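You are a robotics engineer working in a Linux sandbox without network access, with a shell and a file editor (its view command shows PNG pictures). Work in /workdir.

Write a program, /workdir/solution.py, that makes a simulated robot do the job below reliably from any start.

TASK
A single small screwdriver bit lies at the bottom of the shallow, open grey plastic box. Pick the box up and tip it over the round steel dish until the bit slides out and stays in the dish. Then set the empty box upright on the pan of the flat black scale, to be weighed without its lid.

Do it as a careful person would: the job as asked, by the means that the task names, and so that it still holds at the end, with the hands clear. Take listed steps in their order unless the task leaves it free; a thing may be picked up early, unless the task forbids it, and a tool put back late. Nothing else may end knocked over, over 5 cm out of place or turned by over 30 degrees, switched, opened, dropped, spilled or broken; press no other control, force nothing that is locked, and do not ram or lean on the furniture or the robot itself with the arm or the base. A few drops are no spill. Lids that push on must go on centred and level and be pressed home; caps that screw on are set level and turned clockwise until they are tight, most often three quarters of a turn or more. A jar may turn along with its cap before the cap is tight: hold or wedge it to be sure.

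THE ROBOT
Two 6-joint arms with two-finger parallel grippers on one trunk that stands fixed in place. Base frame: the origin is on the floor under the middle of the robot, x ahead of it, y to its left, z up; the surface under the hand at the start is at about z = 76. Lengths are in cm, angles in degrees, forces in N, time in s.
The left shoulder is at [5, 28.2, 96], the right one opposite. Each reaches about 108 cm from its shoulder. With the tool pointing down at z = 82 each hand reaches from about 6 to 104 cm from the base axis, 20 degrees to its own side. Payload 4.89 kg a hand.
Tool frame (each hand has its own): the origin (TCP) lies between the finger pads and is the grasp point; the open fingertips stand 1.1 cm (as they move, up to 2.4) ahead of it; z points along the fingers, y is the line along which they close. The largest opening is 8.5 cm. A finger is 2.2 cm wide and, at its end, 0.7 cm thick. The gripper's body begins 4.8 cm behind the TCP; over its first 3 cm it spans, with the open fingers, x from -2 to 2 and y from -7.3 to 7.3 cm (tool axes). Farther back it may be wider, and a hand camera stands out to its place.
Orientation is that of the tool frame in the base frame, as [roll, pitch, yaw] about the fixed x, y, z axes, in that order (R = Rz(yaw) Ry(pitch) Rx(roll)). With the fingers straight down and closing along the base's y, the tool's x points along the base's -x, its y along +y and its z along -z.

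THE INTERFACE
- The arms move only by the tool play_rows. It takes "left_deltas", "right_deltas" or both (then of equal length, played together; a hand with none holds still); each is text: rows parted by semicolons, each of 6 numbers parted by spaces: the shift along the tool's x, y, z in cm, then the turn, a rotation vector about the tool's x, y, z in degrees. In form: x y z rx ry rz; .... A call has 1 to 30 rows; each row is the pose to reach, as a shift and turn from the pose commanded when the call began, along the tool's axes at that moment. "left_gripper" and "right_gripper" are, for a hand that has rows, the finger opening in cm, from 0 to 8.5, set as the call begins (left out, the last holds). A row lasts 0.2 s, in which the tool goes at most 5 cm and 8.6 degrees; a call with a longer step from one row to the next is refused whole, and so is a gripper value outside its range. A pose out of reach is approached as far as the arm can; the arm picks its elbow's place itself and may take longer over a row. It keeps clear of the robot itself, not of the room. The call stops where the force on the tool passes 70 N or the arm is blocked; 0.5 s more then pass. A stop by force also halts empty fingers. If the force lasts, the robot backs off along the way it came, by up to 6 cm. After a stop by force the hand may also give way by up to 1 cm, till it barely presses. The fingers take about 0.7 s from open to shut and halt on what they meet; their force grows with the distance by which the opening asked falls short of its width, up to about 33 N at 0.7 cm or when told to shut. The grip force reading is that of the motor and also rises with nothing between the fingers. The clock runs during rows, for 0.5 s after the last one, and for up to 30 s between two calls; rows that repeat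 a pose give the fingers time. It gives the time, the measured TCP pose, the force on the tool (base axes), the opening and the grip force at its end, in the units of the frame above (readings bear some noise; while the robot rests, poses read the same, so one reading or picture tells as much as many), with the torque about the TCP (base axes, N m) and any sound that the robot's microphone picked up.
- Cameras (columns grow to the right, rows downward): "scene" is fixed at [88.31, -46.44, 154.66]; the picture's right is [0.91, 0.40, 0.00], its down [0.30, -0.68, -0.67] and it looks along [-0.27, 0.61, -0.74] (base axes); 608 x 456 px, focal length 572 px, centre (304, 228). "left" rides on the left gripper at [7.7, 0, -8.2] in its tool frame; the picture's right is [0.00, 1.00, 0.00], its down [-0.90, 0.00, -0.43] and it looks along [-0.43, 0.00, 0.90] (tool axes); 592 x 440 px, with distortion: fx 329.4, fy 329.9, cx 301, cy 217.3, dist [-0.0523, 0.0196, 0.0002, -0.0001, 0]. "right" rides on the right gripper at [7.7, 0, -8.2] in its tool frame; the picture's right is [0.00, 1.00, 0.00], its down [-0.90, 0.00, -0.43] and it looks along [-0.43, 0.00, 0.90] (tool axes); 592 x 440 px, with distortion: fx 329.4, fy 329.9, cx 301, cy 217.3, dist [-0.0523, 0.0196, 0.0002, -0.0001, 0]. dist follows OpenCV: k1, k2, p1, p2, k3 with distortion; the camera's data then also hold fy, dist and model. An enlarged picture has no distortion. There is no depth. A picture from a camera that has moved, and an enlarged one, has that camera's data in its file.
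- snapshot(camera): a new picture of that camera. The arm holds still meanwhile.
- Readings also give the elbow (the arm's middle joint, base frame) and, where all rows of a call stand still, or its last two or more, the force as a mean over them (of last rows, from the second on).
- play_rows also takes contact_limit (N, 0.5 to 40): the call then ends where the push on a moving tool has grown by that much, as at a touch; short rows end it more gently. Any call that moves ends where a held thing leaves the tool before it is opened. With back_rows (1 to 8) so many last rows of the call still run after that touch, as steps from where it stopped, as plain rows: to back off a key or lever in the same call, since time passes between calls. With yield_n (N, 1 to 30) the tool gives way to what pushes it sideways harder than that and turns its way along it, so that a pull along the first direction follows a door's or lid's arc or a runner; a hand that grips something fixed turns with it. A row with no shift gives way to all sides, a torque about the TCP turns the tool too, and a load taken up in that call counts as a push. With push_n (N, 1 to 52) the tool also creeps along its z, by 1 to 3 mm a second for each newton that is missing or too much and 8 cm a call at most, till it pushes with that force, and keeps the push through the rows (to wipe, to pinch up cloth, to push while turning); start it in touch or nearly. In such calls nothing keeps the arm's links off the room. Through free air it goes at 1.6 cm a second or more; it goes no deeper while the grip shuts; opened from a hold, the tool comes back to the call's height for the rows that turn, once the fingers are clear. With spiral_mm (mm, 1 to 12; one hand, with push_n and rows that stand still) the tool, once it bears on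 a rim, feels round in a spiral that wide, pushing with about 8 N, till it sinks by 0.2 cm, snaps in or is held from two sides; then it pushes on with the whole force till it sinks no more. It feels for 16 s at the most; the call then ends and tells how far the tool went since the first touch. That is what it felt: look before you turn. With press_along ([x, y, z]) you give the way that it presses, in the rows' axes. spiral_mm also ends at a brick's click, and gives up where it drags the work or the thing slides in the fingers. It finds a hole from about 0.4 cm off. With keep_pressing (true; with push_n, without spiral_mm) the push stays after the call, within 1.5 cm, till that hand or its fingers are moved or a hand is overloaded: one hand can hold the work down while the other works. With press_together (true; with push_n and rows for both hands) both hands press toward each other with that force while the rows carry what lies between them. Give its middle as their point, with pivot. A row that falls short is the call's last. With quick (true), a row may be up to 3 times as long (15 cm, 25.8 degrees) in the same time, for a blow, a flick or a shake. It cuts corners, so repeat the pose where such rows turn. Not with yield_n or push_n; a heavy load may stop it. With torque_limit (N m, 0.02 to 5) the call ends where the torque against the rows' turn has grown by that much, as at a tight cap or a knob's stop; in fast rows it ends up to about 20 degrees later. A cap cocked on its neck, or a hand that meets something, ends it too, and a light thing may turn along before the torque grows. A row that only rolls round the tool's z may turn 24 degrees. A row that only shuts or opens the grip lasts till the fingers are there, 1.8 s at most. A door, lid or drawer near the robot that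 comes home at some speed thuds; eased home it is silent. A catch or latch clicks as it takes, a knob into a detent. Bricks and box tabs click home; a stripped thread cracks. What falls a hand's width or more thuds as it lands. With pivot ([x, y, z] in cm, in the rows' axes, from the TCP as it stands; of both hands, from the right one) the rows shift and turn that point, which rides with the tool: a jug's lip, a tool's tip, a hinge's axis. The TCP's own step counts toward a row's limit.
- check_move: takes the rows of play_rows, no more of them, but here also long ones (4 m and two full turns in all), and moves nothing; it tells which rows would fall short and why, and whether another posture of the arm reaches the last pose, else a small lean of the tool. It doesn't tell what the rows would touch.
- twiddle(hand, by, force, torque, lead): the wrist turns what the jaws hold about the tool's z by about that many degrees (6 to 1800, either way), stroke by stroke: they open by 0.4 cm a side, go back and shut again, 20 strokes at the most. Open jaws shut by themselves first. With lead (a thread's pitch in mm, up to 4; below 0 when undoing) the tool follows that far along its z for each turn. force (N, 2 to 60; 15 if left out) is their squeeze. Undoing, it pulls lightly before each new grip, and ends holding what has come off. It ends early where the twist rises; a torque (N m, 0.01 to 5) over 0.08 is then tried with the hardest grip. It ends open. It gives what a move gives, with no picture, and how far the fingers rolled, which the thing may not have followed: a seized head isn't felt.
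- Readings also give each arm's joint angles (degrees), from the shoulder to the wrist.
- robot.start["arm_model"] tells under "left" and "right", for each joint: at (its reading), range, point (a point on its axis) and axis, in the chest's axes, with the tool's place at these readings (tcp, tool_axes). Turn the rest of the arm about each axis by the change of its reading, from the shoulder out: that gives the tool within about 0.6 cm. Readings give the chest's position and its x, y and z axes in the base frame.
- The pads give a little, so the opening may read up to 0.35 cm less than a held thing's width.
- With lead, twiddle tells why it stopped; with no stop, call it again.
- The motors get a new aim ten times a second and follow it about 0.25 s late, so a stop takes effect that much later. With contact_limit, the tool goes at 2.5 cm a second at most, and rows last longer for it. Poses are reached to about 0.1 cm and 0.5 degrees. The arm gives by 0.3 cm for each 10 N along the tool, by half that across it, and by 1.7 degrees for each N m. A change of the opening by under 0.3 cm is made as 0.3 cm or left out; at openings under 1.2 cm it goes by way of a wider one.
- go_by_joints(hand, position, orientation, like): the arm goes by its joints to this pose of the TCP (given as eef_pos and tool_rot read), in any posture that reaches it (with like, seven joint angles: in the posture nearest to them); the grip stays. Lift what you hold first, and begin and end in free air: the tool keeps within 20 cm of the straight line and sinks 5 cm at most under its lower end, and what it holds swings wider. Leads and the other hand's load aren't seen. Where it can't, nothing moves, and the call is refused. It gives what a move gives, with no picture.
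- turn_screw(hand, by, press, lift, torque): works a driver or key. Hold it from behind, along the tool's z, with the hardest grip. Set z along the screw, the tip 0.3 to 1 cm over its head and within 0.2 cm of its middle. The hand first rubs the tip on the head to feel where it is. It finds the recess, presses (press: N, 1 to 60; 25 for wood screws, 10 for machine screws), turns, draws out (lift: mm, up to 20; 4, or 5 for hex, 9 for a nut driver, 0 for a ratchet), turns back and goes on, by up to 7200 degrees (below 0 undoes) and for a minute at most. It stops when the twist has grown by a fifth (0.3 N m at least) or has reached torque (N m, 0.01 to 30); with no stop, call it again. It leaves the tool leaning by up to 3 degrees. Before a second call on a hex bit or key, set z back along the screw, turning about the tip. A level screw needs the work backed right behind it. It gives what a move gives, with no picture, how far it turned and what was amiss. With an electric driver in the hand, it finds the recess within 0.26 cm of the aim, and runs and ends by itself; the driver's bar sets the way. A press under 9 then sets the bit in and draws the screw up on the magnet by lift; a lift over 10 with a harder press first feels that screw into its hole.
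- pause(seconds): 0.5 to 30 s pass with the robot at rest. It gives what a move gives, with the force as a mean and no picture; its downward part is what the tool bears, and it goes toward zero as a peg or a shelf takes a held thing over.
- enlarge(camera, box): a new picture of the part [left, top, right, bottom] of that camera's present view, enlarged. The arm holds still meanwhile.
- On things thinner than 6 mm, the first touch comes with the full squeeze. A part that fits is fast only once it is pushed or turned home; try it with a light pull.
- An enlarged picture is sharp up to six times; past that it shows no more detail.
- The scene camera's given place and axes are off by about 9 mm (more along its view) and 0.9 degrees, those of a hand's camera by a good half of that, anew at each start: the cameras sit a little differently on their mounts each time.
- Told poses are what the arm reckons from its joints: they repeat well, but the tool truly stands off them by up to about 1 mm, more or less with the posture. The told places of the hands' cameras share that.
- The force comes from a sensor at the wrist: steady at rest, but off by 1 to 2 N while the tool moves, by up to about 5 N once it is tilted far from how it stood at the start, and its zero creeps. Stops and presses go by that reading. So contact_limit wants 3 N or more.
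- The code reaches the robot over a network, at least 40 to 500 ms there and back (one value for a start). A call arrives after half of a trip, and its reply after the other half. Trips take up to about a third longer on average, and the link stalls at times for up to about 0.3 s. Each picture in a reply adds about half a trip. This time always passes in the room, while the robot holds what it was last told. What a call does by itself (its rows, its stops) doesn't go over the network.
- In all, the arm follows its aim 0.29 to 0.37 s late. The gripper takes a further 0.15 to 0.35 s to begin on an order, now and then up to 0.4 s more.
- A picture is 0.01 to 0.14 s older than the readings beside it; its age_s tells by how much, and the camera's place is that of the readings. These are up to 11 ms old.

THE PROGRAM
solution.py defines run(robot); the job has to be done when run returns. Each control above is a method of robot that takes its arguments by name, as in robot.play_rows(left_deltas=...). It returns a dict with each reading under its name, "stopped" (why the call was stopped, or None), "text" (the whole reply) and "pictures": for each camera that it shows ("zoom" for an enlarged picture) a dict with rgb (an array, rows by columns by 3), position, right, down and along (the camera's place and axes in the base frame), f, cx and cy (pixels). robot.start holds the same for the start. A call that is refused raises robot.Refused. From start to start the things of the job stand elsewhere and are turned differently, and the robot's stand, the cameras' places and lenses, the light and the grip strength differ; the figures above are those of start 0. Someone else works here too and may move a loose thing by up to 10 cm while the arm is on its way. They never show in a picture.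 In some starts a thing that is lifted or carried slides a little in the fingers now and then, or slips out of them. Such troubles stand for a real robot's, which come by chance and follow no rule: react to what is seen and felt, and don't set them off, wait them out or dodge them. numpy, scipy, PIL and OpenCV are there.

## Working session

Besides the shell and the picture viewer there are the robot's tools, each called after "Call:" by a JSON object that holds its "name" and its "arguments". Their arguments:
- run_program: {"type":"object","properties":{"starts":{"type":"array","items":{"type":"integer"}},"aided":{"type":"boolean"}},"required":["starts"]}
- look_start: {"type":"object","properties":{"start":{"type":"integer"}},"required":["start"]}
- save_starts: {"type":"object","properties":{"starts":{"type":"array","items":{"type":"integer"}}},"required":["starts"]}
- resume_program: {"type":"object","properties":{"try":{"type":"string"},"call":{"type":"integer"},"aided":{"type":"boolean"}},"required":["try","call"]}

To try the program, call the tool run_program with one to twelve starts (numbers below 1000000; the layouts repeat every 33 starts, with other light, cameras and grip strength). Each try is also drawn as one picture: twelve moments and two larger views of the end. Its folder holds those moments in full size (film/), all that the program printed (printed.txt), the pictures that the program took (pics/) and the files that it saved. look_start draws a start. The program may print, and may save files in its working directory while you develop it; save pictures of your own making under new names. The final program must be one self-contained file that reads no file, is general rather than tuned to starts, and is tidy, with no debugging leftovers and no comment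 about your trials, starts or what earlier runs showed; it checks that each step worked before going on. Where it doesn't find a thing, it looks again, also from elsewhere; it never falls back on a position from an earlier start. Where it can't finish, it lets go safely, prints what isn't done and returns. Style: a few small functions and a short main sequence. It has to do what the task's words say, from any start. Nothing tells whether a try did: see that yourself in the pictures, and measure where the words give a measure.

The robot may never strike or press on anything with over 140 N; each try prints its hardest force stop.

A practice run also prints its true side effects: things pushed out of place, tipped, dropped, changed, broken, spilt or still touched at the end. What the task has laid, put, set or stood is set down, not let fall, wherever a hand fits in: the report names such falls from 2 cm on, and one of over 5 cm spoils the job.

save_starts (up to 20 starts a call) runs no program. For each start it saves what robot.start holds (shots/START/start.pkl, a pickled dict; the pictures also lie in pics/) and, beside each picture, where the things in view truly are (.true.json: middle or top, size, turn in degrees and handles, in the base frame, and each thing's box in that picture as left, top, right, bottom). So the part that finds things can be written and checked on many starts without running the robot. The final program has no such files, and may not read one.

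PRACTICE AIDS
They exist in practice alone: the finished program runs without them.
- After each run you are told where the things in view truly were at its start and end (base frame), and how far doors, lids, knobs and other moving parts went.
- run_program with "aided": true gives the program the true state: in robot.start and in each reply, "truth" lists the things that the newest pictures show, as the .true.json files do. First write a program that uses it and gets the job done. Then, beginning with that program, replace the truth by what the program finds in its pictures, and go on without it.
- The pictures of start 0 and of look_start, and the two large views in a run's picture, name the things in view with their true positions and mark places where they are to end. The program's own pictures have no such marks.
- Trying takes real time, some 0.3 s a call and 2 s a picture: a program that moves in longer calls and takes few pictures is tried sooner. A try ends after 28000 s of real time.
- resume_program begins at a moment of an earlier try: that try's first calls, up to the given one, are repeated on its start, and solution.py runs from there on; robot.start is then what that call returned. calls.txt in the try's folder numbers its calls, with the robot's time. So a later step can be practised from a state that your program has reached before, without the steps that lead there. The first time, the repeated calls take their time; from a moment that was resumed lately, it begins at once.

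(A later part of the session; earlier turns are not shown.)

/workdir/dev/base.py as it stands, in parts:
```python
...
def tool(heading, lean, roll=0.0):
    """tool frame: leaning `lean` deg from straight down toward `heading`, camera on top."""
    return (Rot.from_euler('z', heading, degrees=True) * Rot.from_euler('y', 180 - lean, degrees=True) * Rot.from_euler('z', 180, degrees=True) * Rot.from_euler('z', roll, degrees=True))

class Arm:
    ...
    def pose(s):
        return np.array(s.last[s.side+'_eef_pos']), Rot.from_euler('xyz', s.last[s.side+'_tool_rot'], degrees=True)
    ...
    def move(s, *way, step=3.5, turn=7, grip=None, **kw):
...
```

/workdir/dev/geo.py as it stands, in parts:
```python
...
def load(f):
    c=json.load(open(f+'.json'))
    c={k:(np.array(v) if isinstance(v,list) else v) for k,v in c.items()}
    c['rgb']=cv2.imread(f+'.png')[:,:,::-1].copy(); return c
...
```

View /workdir/pics/v.jpg

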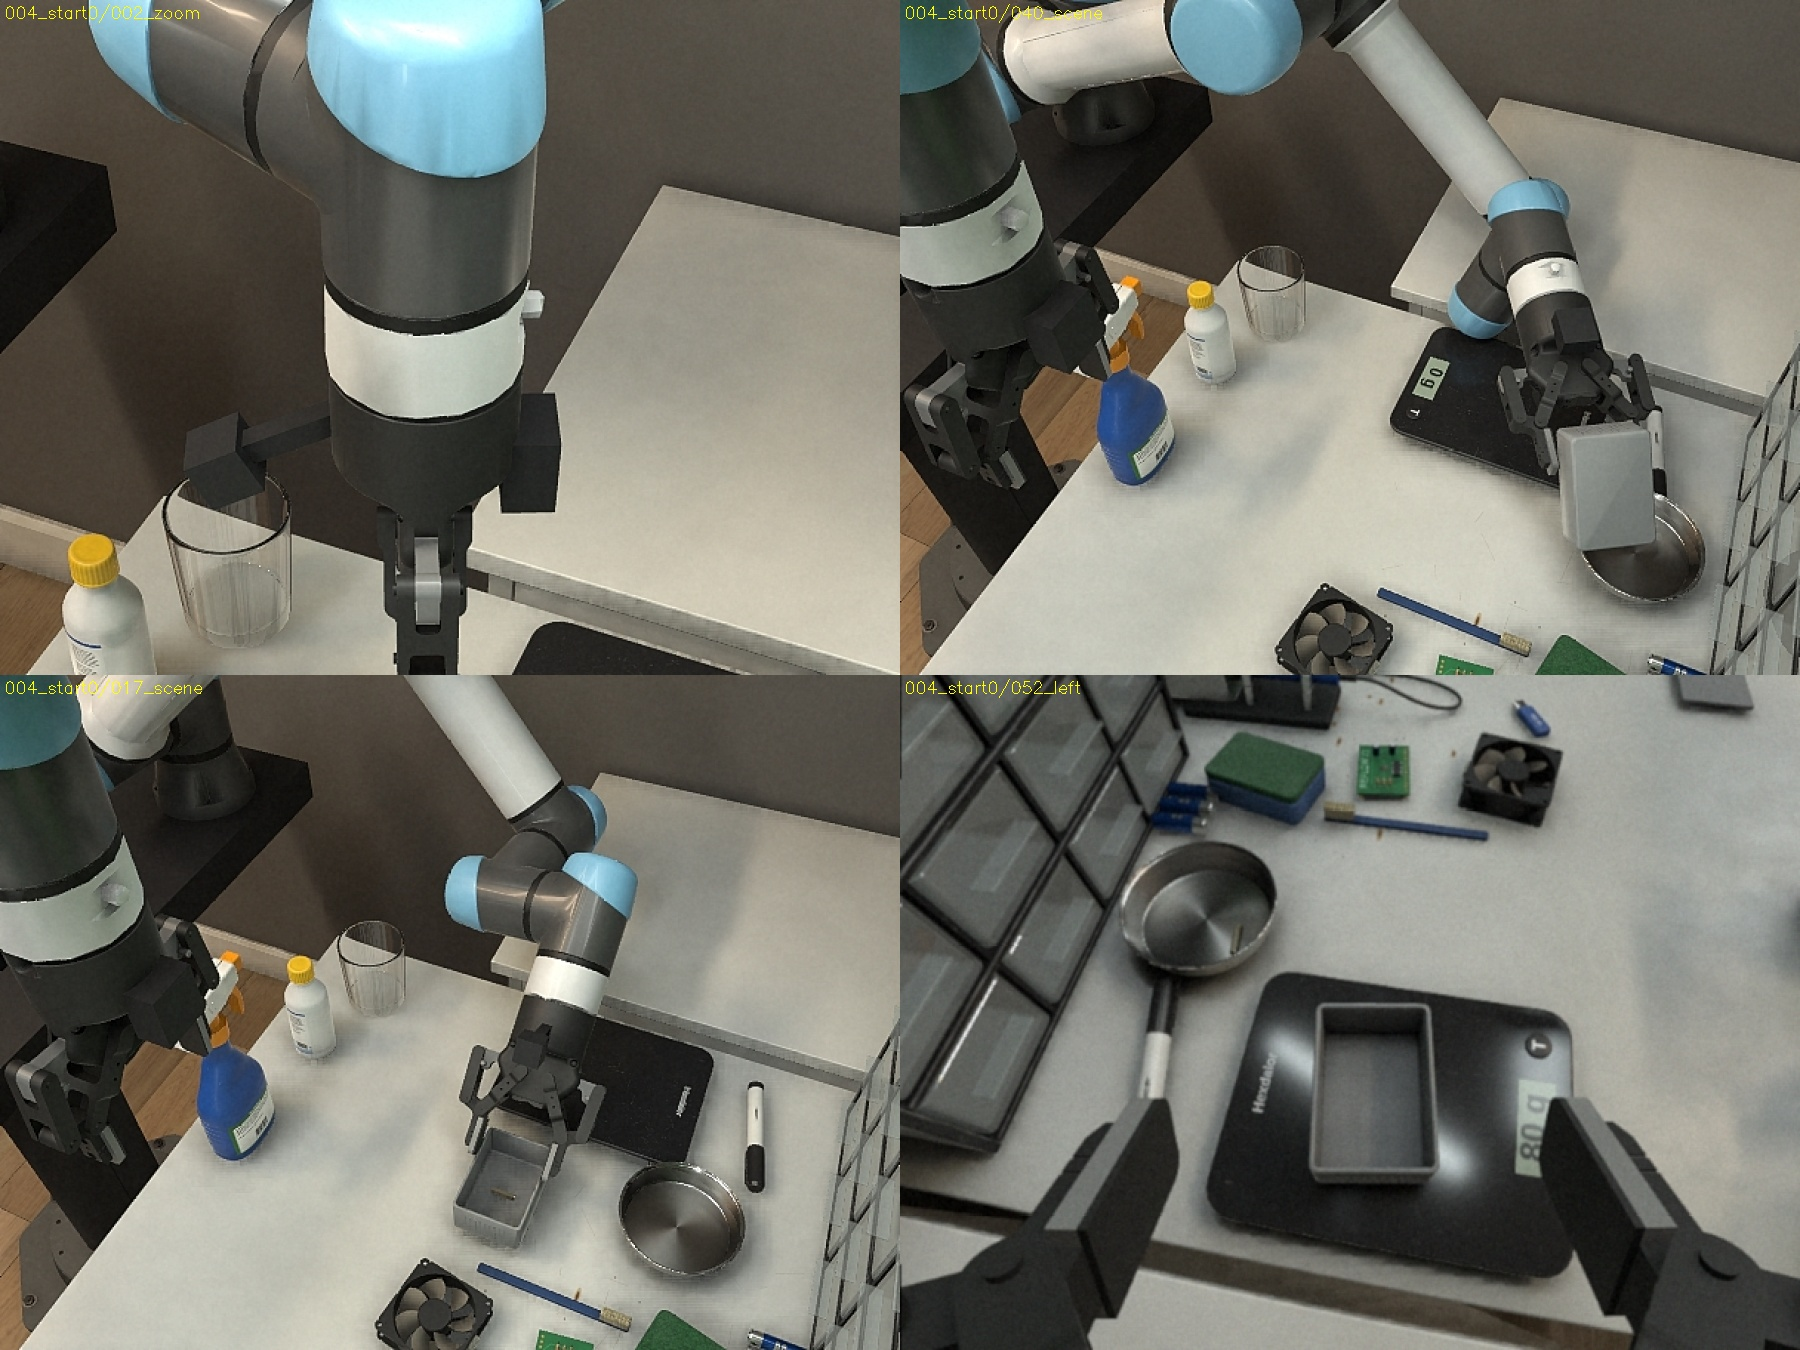

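```bash
cd /workdir; sed -e "s/^            print('move'.*$/            if s.last['stopped']: print('STOP', s.last['stopped'], s.last[s.side+'_eef_pos'])/" dev/base.py > solution.py; cat >> solution.py <<'E'

def run(robot):
    L = Arm(robot, 'left')
    T = {t['name']: t for t in robot.start['truth']}
    log = []
    out = open('trace.txt', 'w')
    def look(tag, cam='left'):
        s = robot.snapshot(camera=cam)
        for t in s['truth']:
            if t['name'] in T and t['name'] != 'screwdriver bit' and t['name'] != 'grey project box' and 'centre' in t and np.linalg.norm(np.array(t['centre'])-T[t['name']]['centre']) > .3:
                print('   MOVED', t['name'], T[t['name']]['centre'], t['centre'], t.get('yaw'), file=out)
            T[t['name']] = t
        log.append((tag, s, L.last, dict(T)))
        p, r = L.pose(); b = T['grey project box']
        print(tag, L.last['clock'], 'box', b['centre'], b['yaw'], b['tilt'], 'inhand', r.inv().apply(np.array(b['centre'])-p).round(1), 'w', L.last['left_width'], 'bit', T.get('screwdriver bit', {}).get('centre'), file=out, flush=True)
        return r.inv().apply(np.array(b['centre'])-p)
    A = 52
    try:
        L.move(((72, 6, 113), tool(180, 0))); look('lookout')
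        for attempt in range(3):
            for off in (None, 7):
                B = T['grey project box']; b = np.array(B['centre']); h = (B['yaw']) % 180 - 180
                t = tool(h, A); f = Rot.from_euler('z', h, degrees=True)
                g = b + f.apply([-2.5, 0, 0.4])
                L.move((g+f.apply([-3,0,16]), t) if off is None else (g-t.apply([0,0,off]), t), grip=8.5); look('pre%s' % off)
            if np.linalg.norm(np.array(T['grey project box']['centre'])-b) > .3: continue
            L.move((g, t), step=1.5, contact_limit=6)
            L.move(*[(g,t)]*4, grip=0); h0 = look('grip')
            L.move((g+[0,0,2.5], t), step=1.5); h1 = look('lift1')
            L.move((g+[0,0,7], t), step=1.5); h1 = look('lift2')
            if np.linalg.norm(h1-h0) < 1 or L.last['left_width'] > 6: break
            L.move((g+[0,0,14], t), grip=8.5); look('lost')
        d = np.array(T['steel parts dish']['centre'])
        def at(lam, phi, z, c):
            r = tool(-62, lam, phi)
            lip = c + tool(0, A).inv().apply([5, -3.5, 2])
            return (np.array([d[0], d[1], z]) - r.apply(lip), r)
        L.move(at(A, 0, 87, h1)); h1 = look('over'); look('over', 'scene')
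        d = np.array(T['steel parts dish']['centre'])
        L.move(at(55,45,84.5,h1), at(60,90,82.5,h1)); h1 = look('90')
        L.move(at(65,120,81.3,h1), at(68,140,81,h1)); h1 = look('140')
        L.move(at(69,155,81,h1), at(70,170,81,h1), turn=4); h1 = look('170')
        L.move(at(66,130,82,h1), at(60,90,84,h1), at(55,45,86,h1), at(A,0,88,h1)); h1 = look('back')
        pan = np.array(T['parts scale pan']['top']); t = tool(-80, A)
        L.move((pan + [0,0,6] - t.apply(h1), t)); h1 = look('pan'); look('pan', 'scene')
        pan = np.array(T['parts scale pan']['top'])
        L.move((pan + [0,0,1.5] - t.apply(h1), t), step=0.4, contact_limit=4); look('down')
        p, t = L.pose()
        L.move(*[(p,t)]*4, grip=8.5)
        L.move((p-t.apply([0,0,7]), t), (p+[0,3,17], t)); look('end')
    finally:
        pickle.dump(log, open('log.pkl','wb'))
E
```

```text
(no output)
```

Call:
{"name": "run_program", "arguments": {"starts": [0,1,2,3,4,5,6,7], "aided": true}}

```text
start 0: the program ran to its end; ended at 54 s after 33 calls; force stops 0; side effects: none; picture: runs/005_start0/film.png
truly, at the start (base frame, cm): grey project box middle [73.0, -4.0, 78.0], turned -90.0 degrees; steel parts dish middle [90.0, 0.0, 77.7], turned -90.0 degrees; parts scale pan top [79.8, 14.5, 77.8], turned -90.0 degrees; screen cleaner bottle trigger middle [44.0, -2.9, 94.0], turned to -0.0 degrees (shut 0.0, open 20.0); lid middle [45.0, 7.0, 88.7], turned -90.0 degrees; rinsing glass middle [48.0, 17.0, 80.6], turned -90.0 degrees; screen cleaner bottle middle [44.0, -6.0, 87.2], turned -90.0 degrees; alcohol bottle middle [45.0, 7.0, 82.6], turned -90.0 degrees; usb stick middle [70.0, -29.0, 76.4], turned -60.0 degrees; fan rotor middle [72.0, -18.0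, 77.4], turned to -0.0 degrees (shut 0.0, open 360.0); computer fan middle [72.2, -18.0, 77.3], turned -100.0 degrees; project box lid middle [50.0, -40.0, 76.5], turned -90.0 degrees; parts scale tare button middle [69.4, 9.0, 77.9], slid to -0.0 (shut 0.0, open 0.2); parts scale middle [78.0, 14.5, 76.9], turned -90.0 degrees; screwdriver bit middle [73.0, -4.0, 76.7], turned -90.0 degrees; soldering station plug middle [77.0, -47.0, 79.3], turned 0.0 degrees
truly, at the end (base frame, cm): grey project box middle [79.8, 14.6, 79.8], turned -80.0 degrees; steel parts dish middle [90.0, 0.0, 77.7], turned -90.0 degrees; parts scale pan top [79.8, 14.5, 77.8], turned -90.0 degrees; parts scale middle [78.0, 14.5, 76.9], turned -90.0 degrees; parts scale tare button middle [69.4, 9.0, 77.9], slid to -0.0 (shut 0.0, open 0.2); marker pen middle [95.0, 14.0, 76.9], turned -80.0 degrees; screen cleaner bottle trigger middle [44.0, -2.9, 94.0], turned to -0.0 degrees (shut 0.0, open 20.0); screwdriver bit middle [87.7, 0.7, 77.4], turned -112.0 degrees; second left parts cabinet drawer middle [111.3, 16.5, 93.5], slid to 0.0 (shut 0.0, open 12.5); screen cleaner bottle middle [44.0, -6.0, 87.2], turned -90.0 degrees; third left parts cabinet drawer middle [111.3, 16.5, 86.2], slid to 0.0 (shut 0.0, open 12.5); second second parts cabinet drawer middle [111.3, 6.8, 93.5], slid to 0.0 (shut 0.0, open 12.5); rinsing glass middle [48.0, 17.0, 80.6], turned -90.0 degrees; third second parts cabinet drawer middle [111.3, 6.8, 86.2], slid to 0.0 (shut 0.0, open 12.5); usb stick middle [70.0, -29.0, 76.4], turned -60.0 degrees; fan rotor middle [72.0, -18.0, 77.4], turned to -0.0 degrees (shut 0.0, open 360.0)
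truly, parts that move: screen cleaner bottle trigger turns from 0 (shut) to 20 (open) degrees: -0 at the start, -0 to -0 on the way, -0 at the end; fan rotor turns from 0 (shut) to 360 (open) degrees: -0 at the start, -0 to -0 on the way, -0 at the end; parts scale tare button slides from 0 (shut) to 2 (open) mm: -0 at the start, -0 to -0 on the way, -0 at the end; top second parts cabinet drawer slides from 0 (shut) to 125 (open) mm: 0 at the start, 0 to 0 on the way, 0 at the end; third second parts cabinet drawer slides from 0 (shut) to 125 (open) mm: 0 at the start, 0 to 0 on the way, 0 at the end; bottom second parts cabinet drawer slides from 0 (shut) to 125 (open) mm: 0 at the start, 0 to 0 on the way, 0 at the end; third left parts cabinet drawer slides from 0 (shut) to 125 (open) mm: 0 at the start, 0 to 0 on the way, 0 at the end; second second parts cabinet drawer slides from 0 (shut) to 125 (open) mm: 0 at the start, 0 to 0 on the way, 0 at the end
STOP stopped in row 12 (left hand): the force on the tool changed by as much as was asked; the commanded pose now lies on the row's line, as far along as the tool got [79.3, 17.26, 80.24]

start 1: the program ran to its end; ended at 50 s after 33 calls; force stops 0; side effects: none; picture: runs/005_start1/film.png
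truly, at the start (base frame, cm): grey project box middle [78.0, -4.0, 78.0], turned -90.0 degrees; steel parts dish middle [95.0, 0.0, 77.7], turned -90.0 degrees; parts scale pan top [84.8, 14.5, 77.8], turned -90.0 degrees; lid middle [50.0, 7.0, 88.7], turned -90.0 degrees; rinsing glass middle [53.0, 17.0, 80.6], turned -90.0 degrees; screen cleaner bottle trigger middle [49.0, -2.9, 94.0], turned to -0.0 degrees (shut 0.0, open 20.0); alcohol bottle middle [50.0, 7.0, 82.6], turned -90.0 degrees; screen cleaner bottle middle [49.0, -6.0, 87.2], turned -90.0 degrees; parts scale tare button middle [74.4, 9.0, 77.9], slid to -0.0 (shut 0.0, open 0.2); project box lid middle [55.0, -40.0, 76.5], turned -90.0 degrees; usb stick middle [75.0, -29.0, 76.4], turned -60.0 degrees; fan rotor middle [77.0, -18.0, 77.4], turned to -0.0 degrees (shut 0.0, open 360.0); computer fan middle [77.2, -18.0, 77.3], turned -100.0 degrees
truly, at the end (base frame, cm): grey project box middle [84.8, 14.5, 79.8], turned -81.0 degrees; steel parts dish middle [95.0, 0.0, 77.7], turned -90.0 degrees; parts scale pan top [84.8, 14.5, 77.8], turned -90.0 degrees; parts scale middle [83.0, 14.5, 76.9], turned -90.0 degrees; parts scale tare button middle [74.4, 9.0, 77.9], slid to -0.0 (shut 0.0, open 0.2); marker pen middle [100.0, 14.0, 76.9], turned -80.0 degrees; screwdriver bit middle [95.0, 2.3, 77.4], turned -25.0 degrees; screen cleaner bottle trigger middle [49.0, -2.9, 94.0], turned to -0.0 degrees (shut 0.0, open 20.0); second left parts cabinet drawer middle [116.3, 16.5, 93.5], slid to 0.0 (shut 0.0, open 12.5); third left parts cabinet drawer middle [116.3, 16.5, 86.2], slid to 0.0 (shut 0.0, open 12.5); second second parts cabinet drawer middle [116.3, 6.8, 93.5], slid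 to 0.0 (shut 0.0, open 12.5); screen cleaner bottle middle [49.0, -6.0, 87.2], turned -90.0 degrees; rinsing glass middle [53.0, 17.0, 80.6], turned -90.0 degrees; third second parts cabinet drawer middle [116.3, 6.8, 86.2], slid to 0.0 (shut 0.0, open 12.5); bottom left parts cabinet drawer middle [116.3, 16.5, 78.9], slid to 0.0 (shut 0.0, open 12.5); lid middle [50.0, 7.0, 88.7], turned -90.0 degrees
truly, parts that move: screen cleaner bottle trigger turns from 0 (shut) to 20 (open) degrees: -0 at the start, -0 to -0 on the way, -0 at the end; parts scale tare button slides from 0 (shut) to 2 (open) mm: -0 at the start, -0 to -0 on the way, -0 at the end; fan rotor turns from 0 (shut) to 360 (open) degrees: -0 at the start, -0 to -0 on the way, -0 at the end; third second parts cabinet drawer slides from 0 (shut) to 125 (open) mm: 0 at the start, 0 to 0 on the way, 0 at the end; bottom second parts cabinet drawer slides from 0 (shut) to 125 (open) mm: 0 at the start, 0 to 0 on the way, 0 at the end; second second parts cabinet drawer slides from 0 (shut) to 125 (open) mm: 0 at the start, 0 to 0 on the way, 0 at the end; third left parts cabinet drawer slides from 0 (shut) to 125 (open) mm: 0 at the start, 0 to 0 on the way, 0 at the end; bottom left parts cabinet drawer slides from 0 (shut) to 125 (open) mm: 0 at the start, 0 to 0 on the way, 0 at the end
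STOP stopped in row 12 (left hand): the force on the tool changed by as much as was asked; the commanded pose now lies on the row's line, as far along as the tool got [84.29, 17.01, 80.19]

start 2: the program ran to its end; ended at 46 s after 33 calls; force stops 0; side effects: none; picture: runs/005_start2/film.png
truly, at the start (base frame, cm): grey project box middle [78.0, -14.0, 78.0], turned -90.0 degrees; steel parts dish middle [95.0, -10.0, 77.7], turned -90.0 degrees; parts scale pan top [84.8, 4.5, 77.8], turned -90.0 degrees; screen cleaner bottle trigger middle [49.0, -12.9, 94.0], turned to -0.0 degrees (shut 0.0, open 20.0); screen cleaner bottle middle [49.0, -16.0, 87.2], turned -90.0 degrees; lid middle [50.0, -3.0, 88.7], turned -90.0 degrees; rinsing glass middle [53.0, 7.0, 80.6], turned -90.0 degrees; alcohol bottle middle [50.0, -3.0, 82.6], turned -90.0 degrees; project box lid middle [55.0, -50.0, 76.5], turned -90.0 degrees; fan rotor middle [77.0, -28.0, 77.4], turned to -0.0 degrees (shut 0.0, open 360.0); computer fan middle [77.2, -28.0, 77.3], turned -100.0 degrees; usb stick middle [75.0, -39.0, 76.4], turned -60.0 degrees
truly, at the end (base frame, cm): grey project box middle [84.8, 4.5, 79.8], turned -79.0 degrees; steel parts dish middle [95.0, -10.0, 77.7], turned -90.0 degrees; parts scale pan top [84.8, 4.5, 77.8], turned -90.0 degrees; parts scale middle [83.0, 4.5, 76.9], turned -90.0 degrees; parts scale tare button middle [74.4, -1.0, 77.9], slid to -0.0 (shut 0.0, open 0.2); marker pen middle [100.0, 4.0, 76.9], turned -80.0 degrees; screen cleaner bottle trigger middle [49.0, -12.9, 94.0], turned to -0.0 degrees (shut 0.0, open 20.0); screwdriver bit middle [93.8, -9.3, 77.4], turned 56.0 degrees; top left parts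 cabinet drawer middle [116.3, 6.5, 100.8], slid to 0.0 (shut 0.0, open 12.5); second left parts cabinet drawer middle [116.3, 6.5, 93.5], slid to 0.0 (shut 0.0, open 12.5); screen cleaner bottle middle [49.0, -16.0, 87.2], turned -90.0 degrees; third left parts cabinet drawer middle [116.3, 6.5, 86.2], slid to 0.0 (shut 0.0, open 12.5); top second parts cabinet drawer middle [116.3, -3.2, 100.8], slid to 0.0 (shut 0.0, open 12.5); second second parts cabinet drawer middle [116.3, -3.2, 93.5], slid to 0.0 (shut 0.0, open 12.5); rinsing glass middle [53.0, 7.0, 80.6], turned -90.0 degrees; third second parts cabinet drawer middle [116.3, -3.2, 86.2], slid to 0.0 (shut 0.0, open 12.5)
truly, parts that move: screen cleaner bottle trigger turns from 0 (shut) to 20 (open) degrees: -0 at the start, -0 to -0 on the way, -0 at the end; fan rotor turns from 0 (shut) to 360 (open) degrees: -0 at the start, -0 to -0 on the way, -0 at the end; parts scale tare button slides from 0 (shut) to 2 (open) mm: -0 at the start, -0 to -0 on the way, -0 at the end; third second parts cabinet drawer slides from 0 (shut) to 125 (open) mm: 0 at the start, 0 to 0 on the way, 0 at the end; bottom second parts cabinet drawer slides from 0 (shut) to 125 (open) mm: 0 at the start, 0 to 0 on the way, 0 at the end; second second parts cabinet drawer slides from 0 (shut) to 125 (open) mm: 0 at the start, 0 to 0 on the way, 0 at the end; third left parts cabinet drawer slides from 0 (shut) to 125 (open) mm: 0 at the start, 0 to 0 on the way, 0 at the end; bottom left parts cabinet drawer slides from 0 (shut) to 125 (open) mm: 0 at the start, 0 to 0 on the way, 0 at the end
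STOP stopped in row 12 (left hand): the force on the tool changed by as much as was asked; the commanded pose now lies on the row's line, as far along as the tool got [84.29, 7.08, 80.29]

start 3: the program ran to its end; ended at 42 s after 33 calls; force stops 0; side effects: none; picture: runs/005_start3/film.png
truly, at the start (base frame, cm): grey project box middle [73.0, -14.0, 78.0], turned -90.0 degrees; steel parts dish middle [90.0, -10.0, 77.7], turned -90.0 degrees; parts scale pan top [79.8, 4.5, 77.8], turned -90.0 degrees; screen cleaner bottle trigger middle [44.0, -12.9, 94.0], turned to -0.0 degrees (shut 0.0, open 20.0); lid middle [45.0, -3.0, 88.7], turned -90.0 degrees; screen cleaner bottle middle [44.0, -16.0, 87.2], turned -90.0 degrees; rinsing glass middle [48.0, 7.0, 80.6], turned -90.0 degrees; usb stick middle [70.0, -39.0, 76.4], turned -60.0 degrees; project box lid middle [50.0, -50.0, 76.5], turned -90.0 degrees; fan rotor middle [72.0, -28.0, 77.4], turned to -0.0 degrees (shut 0.0, open 360.0); computer fan middle [72.2, -28.0, 77.3], turned -100.0 degrees; alcohol bottle middle [45.0, -3.0, 82.6], turned -90.0 degrees; soldering station plug middle [77.0, -57.0, 79.3], turned 0.0 degrees; parts scale tare button middle [69.4, -1.0, 77.9], slid to -0.0 (shut 0.0, open 0.2)
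truly, at the end (base frame, cm): grey project box middle [79.8, 4.5, 79.8], turned -80.0 degrees; steel parts dish middle [90.0, -10.0, 77.7], turned -90.0 degrees; parts scale pan top [79.8, 4.5, 77.8], turned -90.0 degrees; parts scale middle [78.0, 4.5, 76.9], turned -90.0 degrees; parts scale tare button middle [69.4, -1.0, 77.9], slid to -0.0 (shut 0.0, open 0.2); marker pen middle [95.0, 4.0, 76.9], turned -80.0 degrees; screwdriver bit middle [88.4, -7.5, 77.4], turned 6.0 degrees; top left parts cabinet drawer middle [111.3, 6.5, 100.8], slid to 0.0 (shut 0.0, open 12.5); second left parts cabinet drawer middle [111.3, 6.5, 93.5], slid to 0.0 (shut 0.0, open 12.5); screen cleaner bottle trigger middle [44.0, -12.9, 94.0], turned to -0.0 degrees (shut 0.0, open 20.0); third left parts cabinet drawer middle [111.3, 6.5, 86.2], slid to 0.0 (shut 0.0, open 12.5); top second parts cabinet drawer middle [111.3, -3.2, 100.8], slid to 0.0 (shut 0.0, open 12.5); second second parts cabinet drawer middle [111.3, -3.2, 93.5], slid to 0.0 (shut 0.0, open 12.5); third second parts cabinet drawer middle [111.3, -3.2, 86.2], slid to 0.0 (shut 0.0, open 12.5); rinsing glass middle [48.0, 7.0, 80.6], turned -90.0 degrees; bottom left parts cabinet drawer middle [111.3, 6.5, 78.9], slid to 0.0 (shut 0.0, open 12.5)
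truly, parts that move: screen cleaner bottle trigger turns from 0 (shut) to 20 (open) degrees: -0 at the start, -0 to -0 on the way, -0 at the end; fan rotor turns from 0 (shut) to 360 (open) degrees: -0 at the start, -0 to -0 on the way, -0 at the end; parts scale tare button slides from 0 (shut) to 2 (open) mm: -0 at the start, -0 to -0 on the way, -0 at the end; top left parts cabinet drawer slides from 0 (shut) to 125 (open) mm: 0 at the start, 0 to 0 on the way, 0 at the end; top second parts cabinet drawer slides from 0 (shut) to 125 (open) mm: 0 at the start, 0 to 0 on the way, 0 at the end; third second parts cabinet drawer slides from 0 (shut) to 125 (open) mm: 0 at the start, 0 to 0 on the way, 0 at the end; bottom second parts cabinet drawer slides from 0 (shut) to 125 (open) mm: 0 at the start, 0 to 0 on the way, 0 at the end; second second parts cabinet drawer slides from 0 (shut) to 125 (open) mm: 0 at the start, 0 to 0 on the way, 0 at the end
STOP stopped in row 12 (left hand): the force on the tool changed by as much as was asked; the commanded pose now lies on the row's line, as far along as the tool got [79.45, 6.98, 80.21]

start 4: the program crashed; ended at 43 s after 24 calls; force stops 0; side effects: project box tipped; project box is still touched; picture: runs/005_start4/film.png
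truly, at the start (base frame, cm): grey project box middle [83.0, -9.0, 78.0], turned -90.0 degrees; steel parts dish middle [100.0, -5.0, 77.7], turned -90.0 degrees; parts scale pan top [89.8, 9.5, 77.8], turned -90.0 degrees; screen cleaner bottle trigger middle [54.0, -7.9, 94.0], turned to -0.0 degrees (shut 0.0, open 20.0); screen cleaner bottle middle [54.0, -11.0, 87.2], turned -90.0 degrees; lid middle [55.0, 2.0, 88.7], turned -90.0 degrees; rinsing glass middle [58.0, 12.0, 80.6], turned -90.0 degrees; alcohol bottle middle [55.0, 2.0, 82.6], turned -90.0 degrees; project box lid middle [60.0, -45.0, 76.5], turned -90.0 degrees
truly, at the end (base frame, cm): grey project box middle [102.0, -3.4, 88.3], turned -105.0 degrees; steel parts dish middle [100.0, -5.0, 77.7], turned -90.0 degrees; parts scale pan top [89.8, 9.5, 77.8], turned -90.0 degrees; screwdriver bit middle [97.4, -3.0, 77.4], turned 55.0 degrees; marker pen middle [105.0, 9.0, 76.9], turned -80.0 degrees; aa battery middle [111.0, -12.9, 76.7], turned 0.0 degrees; third second parts cabinet drawer middle [121.3, 1.8, 86.2], slid to 0.0 (shut 0.0, open 12.5); second second parts cabinet drawer middle [121.3, 1.8, 93.5], slid to 0.0 (shut 0.0, open 12.5); third third parts cabinet drawer middle [121.3, -7.9, 86.2], slid to 0.0 (shut 0.0, open 12.5); second third parts cabinet drawer middle [121.3, -7.9, 93.5], slid to 0.0 (shut 0.0, open 12.5); aa battery middle [111.0, -14.9, 76.7], turned 0.0 degrees; sponge middle [104.4, -18.8, 77.7]; parts scale middle [88.0, 9.5, 76.9], turned -90.0 degrees; flux brush middle [91.0, -16.3, 76.8], turned 0.0 degrees; aa battery middle [111.0, -17.0, 76.7], turned 1.0 degrees; bottom second parts cabinet drawer middle [121.3, 1.8, 78.9], slid to 0.0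 (shut 0.0, open 12.5)
truly, parts that move: screen cleaner bottle trigger turns from 0 (shut) to 20 (open) degrees: -0 at the start, -0 to -0 on the way, -0 at the end; parts scale tare button slides from 0 (shut) to 2 (open) mm: -0 at the start, -0 to -0 on the way, -0 at the end; fan rotor turns from 0 (shut) to 360 (open) degrees: -0 at the start, -0 to -0 on the way, -0 at the end; third second parts cabinet drawer slides from 0 (shut) to 125 (open) mm: 0 at the start, 0 to 0 on the way, 0 at the end; bottom second parts cabinet drawer slides from 0 (shut) to 125 (open) mm: 0 at the start, 0 to 0 on the way, 0 at the end; second second parts cabinet drawer slides from 0 (shut) to 125 (open) mm: 0 at the start, 0 to 0 on the way, 0 at the end; third left parts cabinet drawer slides from 0 (shut) to 125 (open) mm: 0 at the start, 0 to 0 on the way, 0 at the end; bottom left parts cabinet drawer slides from 0 (shut) to 125 (open) mm: 0 at the start, 0 to 0 on the way, 0 at the end
Traceback (most recent call last):
  File "solution.py", line 79, in run
    L.move(at(66,130,82,h1), at(60,90,84,h1), at(55,45,86,h1), at(A,0,88,h1)); h1 = look('back')
    ~~~~~~^^^^^^^^^^^^^^^^^^^^^^^^^^^^^^^^^^^^^^^^^^^^^^^^^^^^^^^^^^^^^^^^^^^
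  File "solution.py", line 29, in move
    s.last = s.robot.play_rows(**a, **kw)
             ~~~~~~~~~~~~~~~~~^^^^^^^^^^^
Refused: row 1 steps farther than a row can; nothing moved

start 5: the program ran to its end; ended at 46 s after 33 calls; force stops 0; side effects: none; picture: runs/005_start5/film.png
truly, at the start (base frame, cm): grey project box middle [83.0, -4.0, 78.0], turned -90.0 degrees; steel parts dish middle [100.0, 0.0, 77.7], turned -90.0 degrees; parts scale pan top [89.8, 14.5, 77.8], turned -90.0 degrees; screen cleaner bottle trigger middle [54.0, -2.9, 94.0], turned to -0.0 degrees (shut 0.0, open 20.0); screen cleaner bottle middle [54.0, -6.0, 87.2], turned -90.0 degrees; lid middle [55.0, 7.0, 88.7], turned -90.0 degrees; rinsing glass middle [58.0, 17.0, 80.6], turned -90.0 degrees; alcohol bottle middle [55.0, 7.0, 82.6], turned -90.0 degrees; project box lid middle [60.0, -40.0, 76.5], turned -90.0 degrees
truly, at the end (base frame, cm): grey project box middle [89.9, 14.5, 79.8], turned -80.0 degrees; steel parts dish middle [100.0, 0.0, 77.7], turned -90.0 degrees; parts scale pan top [89.8, 14.5, 77.8], turned -90.0 degrees; parts scale middle [88.0, 14.5, 76.9], turned -90.0 degrees; screen cleaner bottle trigger middle [54.0, -2.9, 94.0], turned to -0.0 degrees (shut 0.0, open 20.0); parts scale tare button middle [79.4, 9.0, 77.9], slid to -0.0 (shut 0.0, open 0.2); marker pen middle [105.0, 14.0, 76.9], turned -80.0 degrees; screen cleaner bottle middle [54.0, -6.0, 87.2], turned -90.0 degrees; screwdriver bit middle [100.1, -0.4, 77.4], turned 44.0 degrees; top left parts cabinet drawer middle [121.3, 16.5, 100.8], slid to 0.0 (shut 0.0, open 12.5); second left parts cabinet drawer middle [121.3, 16.5, 93.5], slid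 to 0.0 (shut 0.0, open 12.5); lid middle [55.0, 7.0, 88.7], turned -90.0 degrees; third left parts cabinet drawer middle [121.3, 16.5, 86.2], slid to 0.0 (shut 0.0, open 12.5); top second parts cabinet drawer middle [121.3, 6.8, 100.8], slid to 0.0 (shut 0.0, open 12.5); second second parts cabinet drawer middle [121.3, 6.8, 93.5], slid to 0.0 (shut 0.0, open 12.5); rinsing glass middle [58.0, 17.0, 80.6], turned -90.0 degrees
truly, parts that move: screen cleaner bottle trigger turns from 0 (shut) to 20 (open) degrees: -0 at the start, -0 to -0 on the way, -0 at the end; parts scale tare button slides from 0 (shut) to 2 (open) mm: -0 at the start, -0 to -0 on the way, -0 at the end; fan rotor turns from 0 (shut) to 360 (open) degrees: -0 at the start, -0 to -0 on the way, -0 at the end; bottom second parts cabinet drawer slides from 0 (shut) to 125 (open) mm: 0 at the start, 0 to 0 on the way, 0 at the end; second second parts cabinet drawer slides from 0 (shut) to 125 (open) mm: 0 at the start, 0 to 0 on the way, 0 at the end; bottom left parts cabinet drawer slides from 0 (shut) to 125 (open) mm: 0 at the start, 0 to 0 on the way, 0 at the end; second left parts cabinet drawer slides from 0 (shut) to 125 (open) mm: 0 at the start, 0 to 0 on the way, 0 at the end; third second parts cabinet drawer slides from 0 (shut) to 125 (open) mm: 0 at the start, 0 to 0 on the way, 0 at the end
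STOP stopped in row 12 (left hand): the force on the tool changed by as much as was asked; the commanded pose now lies on the row's line, as far along as the tool got [89.23, 17.89, 80.24]

start 6: the program ran to its end; ended at 44 s after 33 calls; force stops 0; side effects: none; picture: runs/005_start6/film.png
truly, at the start (base frame, cm): grey project box middle [73.0, -9.0, 78.0], turned -90.0 degrees; steel parts dish middle [90.0, -5.0, 77.7], turned -90.0 degrees; parts scale pan top [79.8, 9.5, 77.8], turned -90.0 degrees; lid middle [45.0, 2.0, 88.7], turned -90.0 degrees; screen cleaner bottle middle [44.0, -11.0, 87.2], turned -90.0 degrees; rinsing glass middle [48.0, 12.0, 80.6], turned -90.0 degrees; alcohol bottle middle [45.0, 2.0, 82.6], turned -90.0 degrees; fan rotor middle [72.0, -23.0, 77.4], turned to -0.0 degrees (shut 0.0, open 360.0); project box lid middle [50.0, -45.0, 76.5], turned -90.0 degrees; computer fan middle [72.2, -23.0, 77.3], turned -100.0 degrees; parts scale tare button middle [69.4, 4.0, 77.9], slid to -0.0 (shut 0.0, open 0.2); usb stick middle [70.0, -34.0, 76.4], turned -60.0 degrees; screwdriver bit middle [73.0, -9.0, 76.7], turned -90.0 degrees; parts scale middle [78.0, 9.5, 76.9], turned -90.0 degrees
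truly, at the end (base frame, cm): grey project box middle [79.9, 9.5, 79.8], turned -80.0 degrees; steel parts dish middle [90.0, -5.0, 77.7], turned -90.0 degrees; parts scale pan top [79.8, 9.5, 77.8], turned -90.0 degrees; parts scale middle [78.0, 9.5, 76.9], turned -90.0 degrees; screen cleaner bottle trigger middle [44.0, -7.9, 94.0], turned to -0.0 degrees (shut 0.0, open 20.0); parts scale tare button middle [69.4, 4.0, 77.9], slid to -0.0 (shut 0.0, open 0.2); marker pen middle [95.0, 9.0, 76.9], turned -80.0 degrees; screen cleaner bottle middle [44.0, -11.0, 87.2], turned -90.0 degrees; screwdriver bit middle [86.6, -4.9, 77.4], turned 99.0 degrees; second left parts cabinet drawer middle [111.3, 11.5, 93.5], slid to 0.0 (shut 0.0, open 12.5); third left parts cabinet drawer middle [111.3, 11.5, 86.2], slid to 0.0 (shut 0.0, open 12.5); lid middle [45.0, 2.0, 88.7], turned -90.0 degrees; top second parts cabinet drawer middle [111.3, 1.8, 100.8], slid to 0.0 (shut 0.0, open 12.5); second second parts cabinet drawer middle [111.3, 1.8, 93.5], slid to 0.0 (shut 0.0, open 12.5); third second parts cabinet drawer middle [111.3, 1.8, 86.2], slid to 0.0 (shut 0.0, open 12.5); rinsing glass middle [48.0, 12.0, 80.6], turned -90.0 degrees
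truly, parts that move: fan rotor turns from 0 (shut) to 360 (open) degrees: -0 at the start, -0 to -0 on the way, -0 at the end; parts scale tare button slides from 0 (shut) to 2 (open) mm: -0 at the start, -0 to -0 on the way, -0 at the end; top second parts cabinet drawer slides from 0 (shut) to 125 (open) mm: 0 at the start, 0 to 0 on the way, 0 at the end; third second parts cabinet drawer slides from 0 (shut) to 125 (open) mm: 0 at the start, 0 to 0 on the way, 0 at the end; bottom second parts cabinet drawer slides from 0 (shut) to 125 (open) mm: 0 at the start, 0 to 0 on the way, 0 at the end; third left parts cabinet drawer slides from 0 (shut) to 125 (open) mm: 0 at the start, 0 to 0 on the way, 0 at the end; second second parts cabinet drawer slides from 0 (shut) to 125 (open) mm: 0 at the start, 0 to 0 on the way, 0 at the end; bottom left parts cabinet drawer slides from 0 (shut) to 125 (open) mm: 0 at the start, 0 to 0 on the way, 0 at the end
STOP stopped in row 11 (left hand): the force on the tool changed by as much as was asked; the commanded pose now lies on the row's line, as far along as the tool got [79.44, 11.93, 80.19]

start 7: the program ran to its end; ended at 42 s after 33 calls; force stops 0; side effects: none; picture: runs/005_start7/film.png
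truly, at the start (base frame, cm): grey project box middle [78.0, -9.0, 78.0], turned -90.0 degrees; steel parts dish middle [95.0, -5.0, 77.7], turned -90.0 degrees; parts scale pan top [84.8, 9.5, 77.8], turned -90.0 degrees; screen cleaner bottle trigger middle [49.0, -7.9, 94.0], turned to -0.0 degrees (shut 0.0, open 20.0); screen cleaner bottle middle [49.0, -11.0, 87.2], turned -90.0 degrees; lid middle [50.0, 2.0, 88.7], turned -90.0 degrees; rinsing glass middle [53.0, 12.0, 80.6], turned -90.0 degrees; alcohol bottle middle [50.0, 2.0, 82.6], turned -90.0 degrees; parts scale tare button middle [74.4, 4.0, 77.9], slid to -0.0 (shut 0.0, open 0.2); parts scale middle [83.0, 9.5, 76.9], turned -90.0 degrees; project box lid middle [55.0, -45.0, 76.5], turned -90.0 degrees; fan rotor middle [77.0, -23.0, 77.4], turned to -0.0 degrees (shut 0.0, open 360.0); computer fan middle [77.2, -23.0, 77.3], turned -100.0 degrees; usb stick middle [75.0, -34.0, 76.4], turned -60.0 degrees
truly, at the end (base frame, cm): grey project box middle [84.8, 9.6, 79.8], turned -80.0 degrees; steel parts dish middle [95.0, -5.0, 77.7], turned -90.0 degrees; parts scale pan top [84.8, 9.5, 77.8], turned -90.0 degrees; parts scale middle [83.0, 9.5, 76.9], turned -90.0 degrees; screen cleaner bottle trigger middle [49.0, -7.9, 94.0], turned to -0.0 degrees (shut 0.0, open 20.0); parts scale tare button middle [74.4, 4.0, 77.9], slid to -0.0 (shut 0.0, open 0.2); marker pen middle [100.0, 9.0, 76.9], turned -80.0 degrees; screwdriver bit middle [92.6, -2.9, 77.4], turned 44.0 degrees; screen cleaner bottle middle [49.0, -11.0, 87.2], turned -90.0 degrees; top left parts cabinet drawer middle [116.3, 11.5, 100.8], slid to 0.0 (shut 0.0, open 12.5); second left parts cabinet drawer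 middle [116.3, 11.5, 93.5], slid to 0.0 (shut 0.0, open 12.5); lid middle [50.0, 2.0, 88.7], turned -90.0 degrees; third left parts cabinet drawer middle [116.3, 11.5, 86.2], slid to 0.0 (shut 0.0, open 12.5); second second parts cabinet drawer middle [116.3, 1.8, 93.5], slid to 0.0 (shut 0.0, open 12.5); third second parts cabinet drawer middle [116.3, 1.8, 86.2], slid to 0.0 (shut 0.0, open 12.5); rinsing glass middle [53.0, 12.0, 80.6], turned -90.0 degrees
truly, parts that move: screen cleaner bottle trigger turns from 0 (shut) to 20 (open) degrees: -0 at the start, -0 to -0 on the way, -0 at the end; parts scale tare button slides from 0 (shut) to 2 (open) mm: -0 at the start, -0 to -0 on the way, -0 at the end; fan rotor turns from 0 (shut) to 360 (open) degrees: -0 at the start, -0 to -0 on the way, -0 at the end; third second parts cabinet drawer slides from 0 (shut) to 125 (open) mm: 0 at the start, 0 to 0 on the way, 0 at the end; bottom second parts cabinet drawer slides from 0 (shut) to 125 (open) mm: 0 at the start, 0 to 0 on the way, 0 at the end; second second parts cabinet drawer slides from 0 (shut) to 125 (open) mm: 0 at the start, 0 to 0 on the way, 0 at the end; third left parts cabinet drawer slides from 0 (shut) to 125 (open) mm: 0 at the start, 0 to 0 on the way, 0 at the end; third third parts cabinet drawer slides from 0 (shut) to 125 (open) mm: 0 at the start, 0 to 0 on the way, 0 at the end
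STOP stopped in row 12 (left hand): the force on the tool changed by as much as was asked; the commanded pose now lies on the row's line, as far along as the tool got [84.36, 12.12, 80.23]
```

```bash
cd /workdir; cat > dev/tr.py <<'E'
import pickle,glob,sys,numpy as np
from scipy.spatial.transform import Rotation as Rot
for d in sorted(glob.glob('runs/%s_*'%sys.argv[1])):
    log=pickle.load(open(d+'/log.pkl','rb')); o=[]; last=None
    for tag,s,l,T in log:
        p=np.array(l['left_eef_pos']);r=Rot.from_euler('xyz',l['left_tool_rot'],degrees=True)
        h=r.inv().apply(np.array(T['grey project box']['centre'])-p)
        if tag in('lookout','preNone','pre7','end'):continue
        if last is None or np.linalg.norm(h-last)>.25: o.append('%s %s t%s'%(tag,h.round(1),T['grey project box']['tilt']))
        last=h
    print(d,o, 'F',log[3][2]['left_finger_force'], open(d+'/trace.txt').read().count('MOVED'))
E
python3 dev/tr.py 005; cat runs/005_start4/trace.txt
```

```text
runs/005_start0 ['grip [1.2 0.  2.2] t0', '170 [ 1.7 -0.   2.3] t119'] F 32.6 16
runs/005_start1 ['grip [ 1.3 -0.1  2.2] t0'] F 25.1 18
runs/005_start2 ['grip [ 1.2 -0.1  2.3] t0'] F 21.6 16
runs/005_start3 ['grip [1.2 0.  2.2] t0'] F 30.5 19
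runs/005_start4 ['grip [1.3 0.  2.2] t0'] F 29.1 12
runs/005_start5 ['grip [ 1.3 -0.   2.2] t0', '140 [ 1.7 -0.   2.5] t107', 'back [ 1.8 -0.1  2.9] t0'] F 24.7 16
runs/005_start6 ['grip [ 1.2 -0.1  2.2] t0'] F 23.2 17
runs/005_start7 ['grip [ 1.3 -0.   2.3] t0'] F 34.2 16
lookout 2.8 box [83.0, -9.0, 78.0] -90.0 0 inhand [-11.1 -15.1  35. ] w 8.53 bit [83.0, -9.0, 76.7]
preNone 7.7 box [83.0, -9.0, 78.0] -90.0 0 inhand [-9.6  0.  14.5] w 8.53 bit [83.0, -9.0, 76.7]
pre7 10.4 box [83.0, -9.0, 78.0] -90.0 0 inhand [1.1 0.  9.2] w 8.53 bit [83.0, -9.0, 76.7]
   MOVED aa battery [111.0, -12.9, 76.7] [111.0, -14.9, 76.7] 0.0
grip 17.8 box [83.0, -9.1, 78.0] -90.0 0 inhand [1.3 0.  2.2] w 7.0 bit [83.0, -9.1, 76.7]
   MOVED aa battery [111.0, -14.9, 76.7] [111.0, -12.9, 76.7] 0.0
lift1 20.1 box [83.0, -9.0, 80.5] -90.0 0 inhand [1.3 0.  2.2] w 7.0 bit [83.0, -9.0, 79.2]
lift2 22.7 box [82.9, -9.0, 85.1] -90.0 0 inhand [1.2 0.1 2.2] w 7.0 bit [83.0, -9.0, 83.8]
   MOVED aa battery [111.0, -12.9, 76.7] [111.0, -14.9, 76.7] 0.0
over 25.8 box [100.7, 1.1, 85.1] -62.0 1 inhand [1.3 0.  2.2] w 7.0 bit [100.7, 1.1, 83.8]
   MOVED aa battery [111.0, -14.9, 76.7] [111.0, -12.9, 76.7] 0.0
   MOVED aa battery [111.0, -12.9, 76.7] [111.0, -14.9, 76.7] 0.0
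over 25.8 box [100.7, 1.1, 85.1] -62.0 1 inhand [1.3 0.  2.2] w 7.0 bit [100.7, 1.1, 83.8]
   MOVED aa battery [111.0, -14.9, 76.7] [111.0, -12.9, 76.7] 0.0
   MOVED aa battery [111.0, -12.9, 76.7] [111.0, -14.9, 76.7] 0.0
90 29.8 box [103.5, 0.2, 85.4] -86.0 34 inhand [1.3 0.1 2.2] w 7.0 bit [102.6, 0.1, 83.2]
   MOVED aa battery [111.0, -14.9, 76.7] [111.0, -12.9, 76.7] 0.0
   MOVED aa battery [111.0, -12.9, 76.7] [111.0, -14.9, 76.7] 0.0
140 34.0 box [101.7, -3.6, 87.3] -105.0 93 inhand [ 1.3 -0.1  2.2] w 7.0 bit [102.9, -5.1, 83.0]
   MOVED aa battery [111.0, -14.9, 76.7] [111.0, -12.9, 76.7] 0.0
   MOVED aa battery [111.0, -12.9, 76.7] [111.0, -14.9, 76.7] 0.0
   MOVED aa battery [111.0, -14.9, 76.7] [111.0, -17.0, 76.7] 1.0
170 38.7 box [97.3, -5.5, 86.8] -74.0 121 inhand [1.3 0.  2.2] w 7.0 bit [97.4, -3.0, 77.4]
```

```bash
cd /workdir; cat > dev/fing.py <<'E'
import pickle,numpy as np,cv2,glob
from scipy.spatial.transform import Rotation as Rot
def proj(c,P):
    q=(np.asarray(P,float)-c['position'])@np.array([c['right'],c['down'],c['along']]).T
    K=np.array([[c['f'],0,c['cx']],[0,c.get('fy',c['f']),c['cy']],[0,0,1]])
    return cv2.projectPoints(q.reshape(-1,3),np.zeros(3),np.zeros(3),K,np.array(c.get('dist',np.zeros(5)),float))[0][:,0]
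if __name__=='__main__':
    ims=[]
    for d in sorted(glob.glob('runs/005_*'))[:6]:
        tag,s,l,T=pickle.load(open(d+'/log.pkl','rb'))[2]
        c=s['pictures']['left'];p=np.array(l['left_eef_pos']);r=Rot.from_euler('xyz',l['left_tool_rot'],degrees=True)
        print(r.inv().apply(c['position']-p).round(2),c['f'],c['cx'],c['cy'],c['dist'], r.inv().apply(c['along']).round(3))
        im=cv2.resize(((c['rgb'][:,:,::-1]/255.)**.6*255).astype(np.uint8),None,fx=2,fy=2,interpolation=cv2.INTER_CUBIC)
        for sg in(-1,1):
            P=np.array([[1.1,sg*4.26,-2.6],[1.1,sg*4.26,1.1],[-1.1,sg*4.26,1.1],[-1.1,sg*4.26,-2.6]])
            cv2.polylines(im,[np.int32(proj(c,r.apply(P)+p)*2+.5)],True,(0,255,0),1)
        ims.append(im[500:,150:-150])
    cv2.imwrite('pics/v.jpg',np.vstack([np.hstack(ims[i:i+2]) for i in (0,2,4)]))
E
python3 dev/fing.py
```

```text
[ 7.71 -0.05 -8.1 ] 329.4 301.0 217.3 [-0.0523  0.0196  0.0002 -0.0001  0.    ] [-0.431  0.     0.902]
[ 7.71 -0.08 -8.14] 329.4 301.0 217.3 [-0.0523  0.0196  0.0002 -0.0001  0.    ] [-0.431  0.001  0.903]
[ 7.71 -0.08 -8.18] 329.4 301.0 217.3 [-0.0523  0.0196  0.0002 -0.0001  0.    ] [-0.43   0.001  0.903]
[ 7.74  0.1  -8.14] 329.4 301.0 217.3 [-0.0523  0.0196  0.0002 -0.0001  0.    ] [-0.431  0.     0.902]
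[ 7.7  -0.07 -8.07] 329.4 301.0 217.3 [-0.0523  0.0196  0.0002 -0.0001  0.    ] [-0.431 -0.001  0.902]
[ 7.66  0.05 -8.22] 329.4 301.0 217.3 [-0.0523  0.0196  0.0002 -0.0001  0.    ] [-0.432 -0.     0.902]
```

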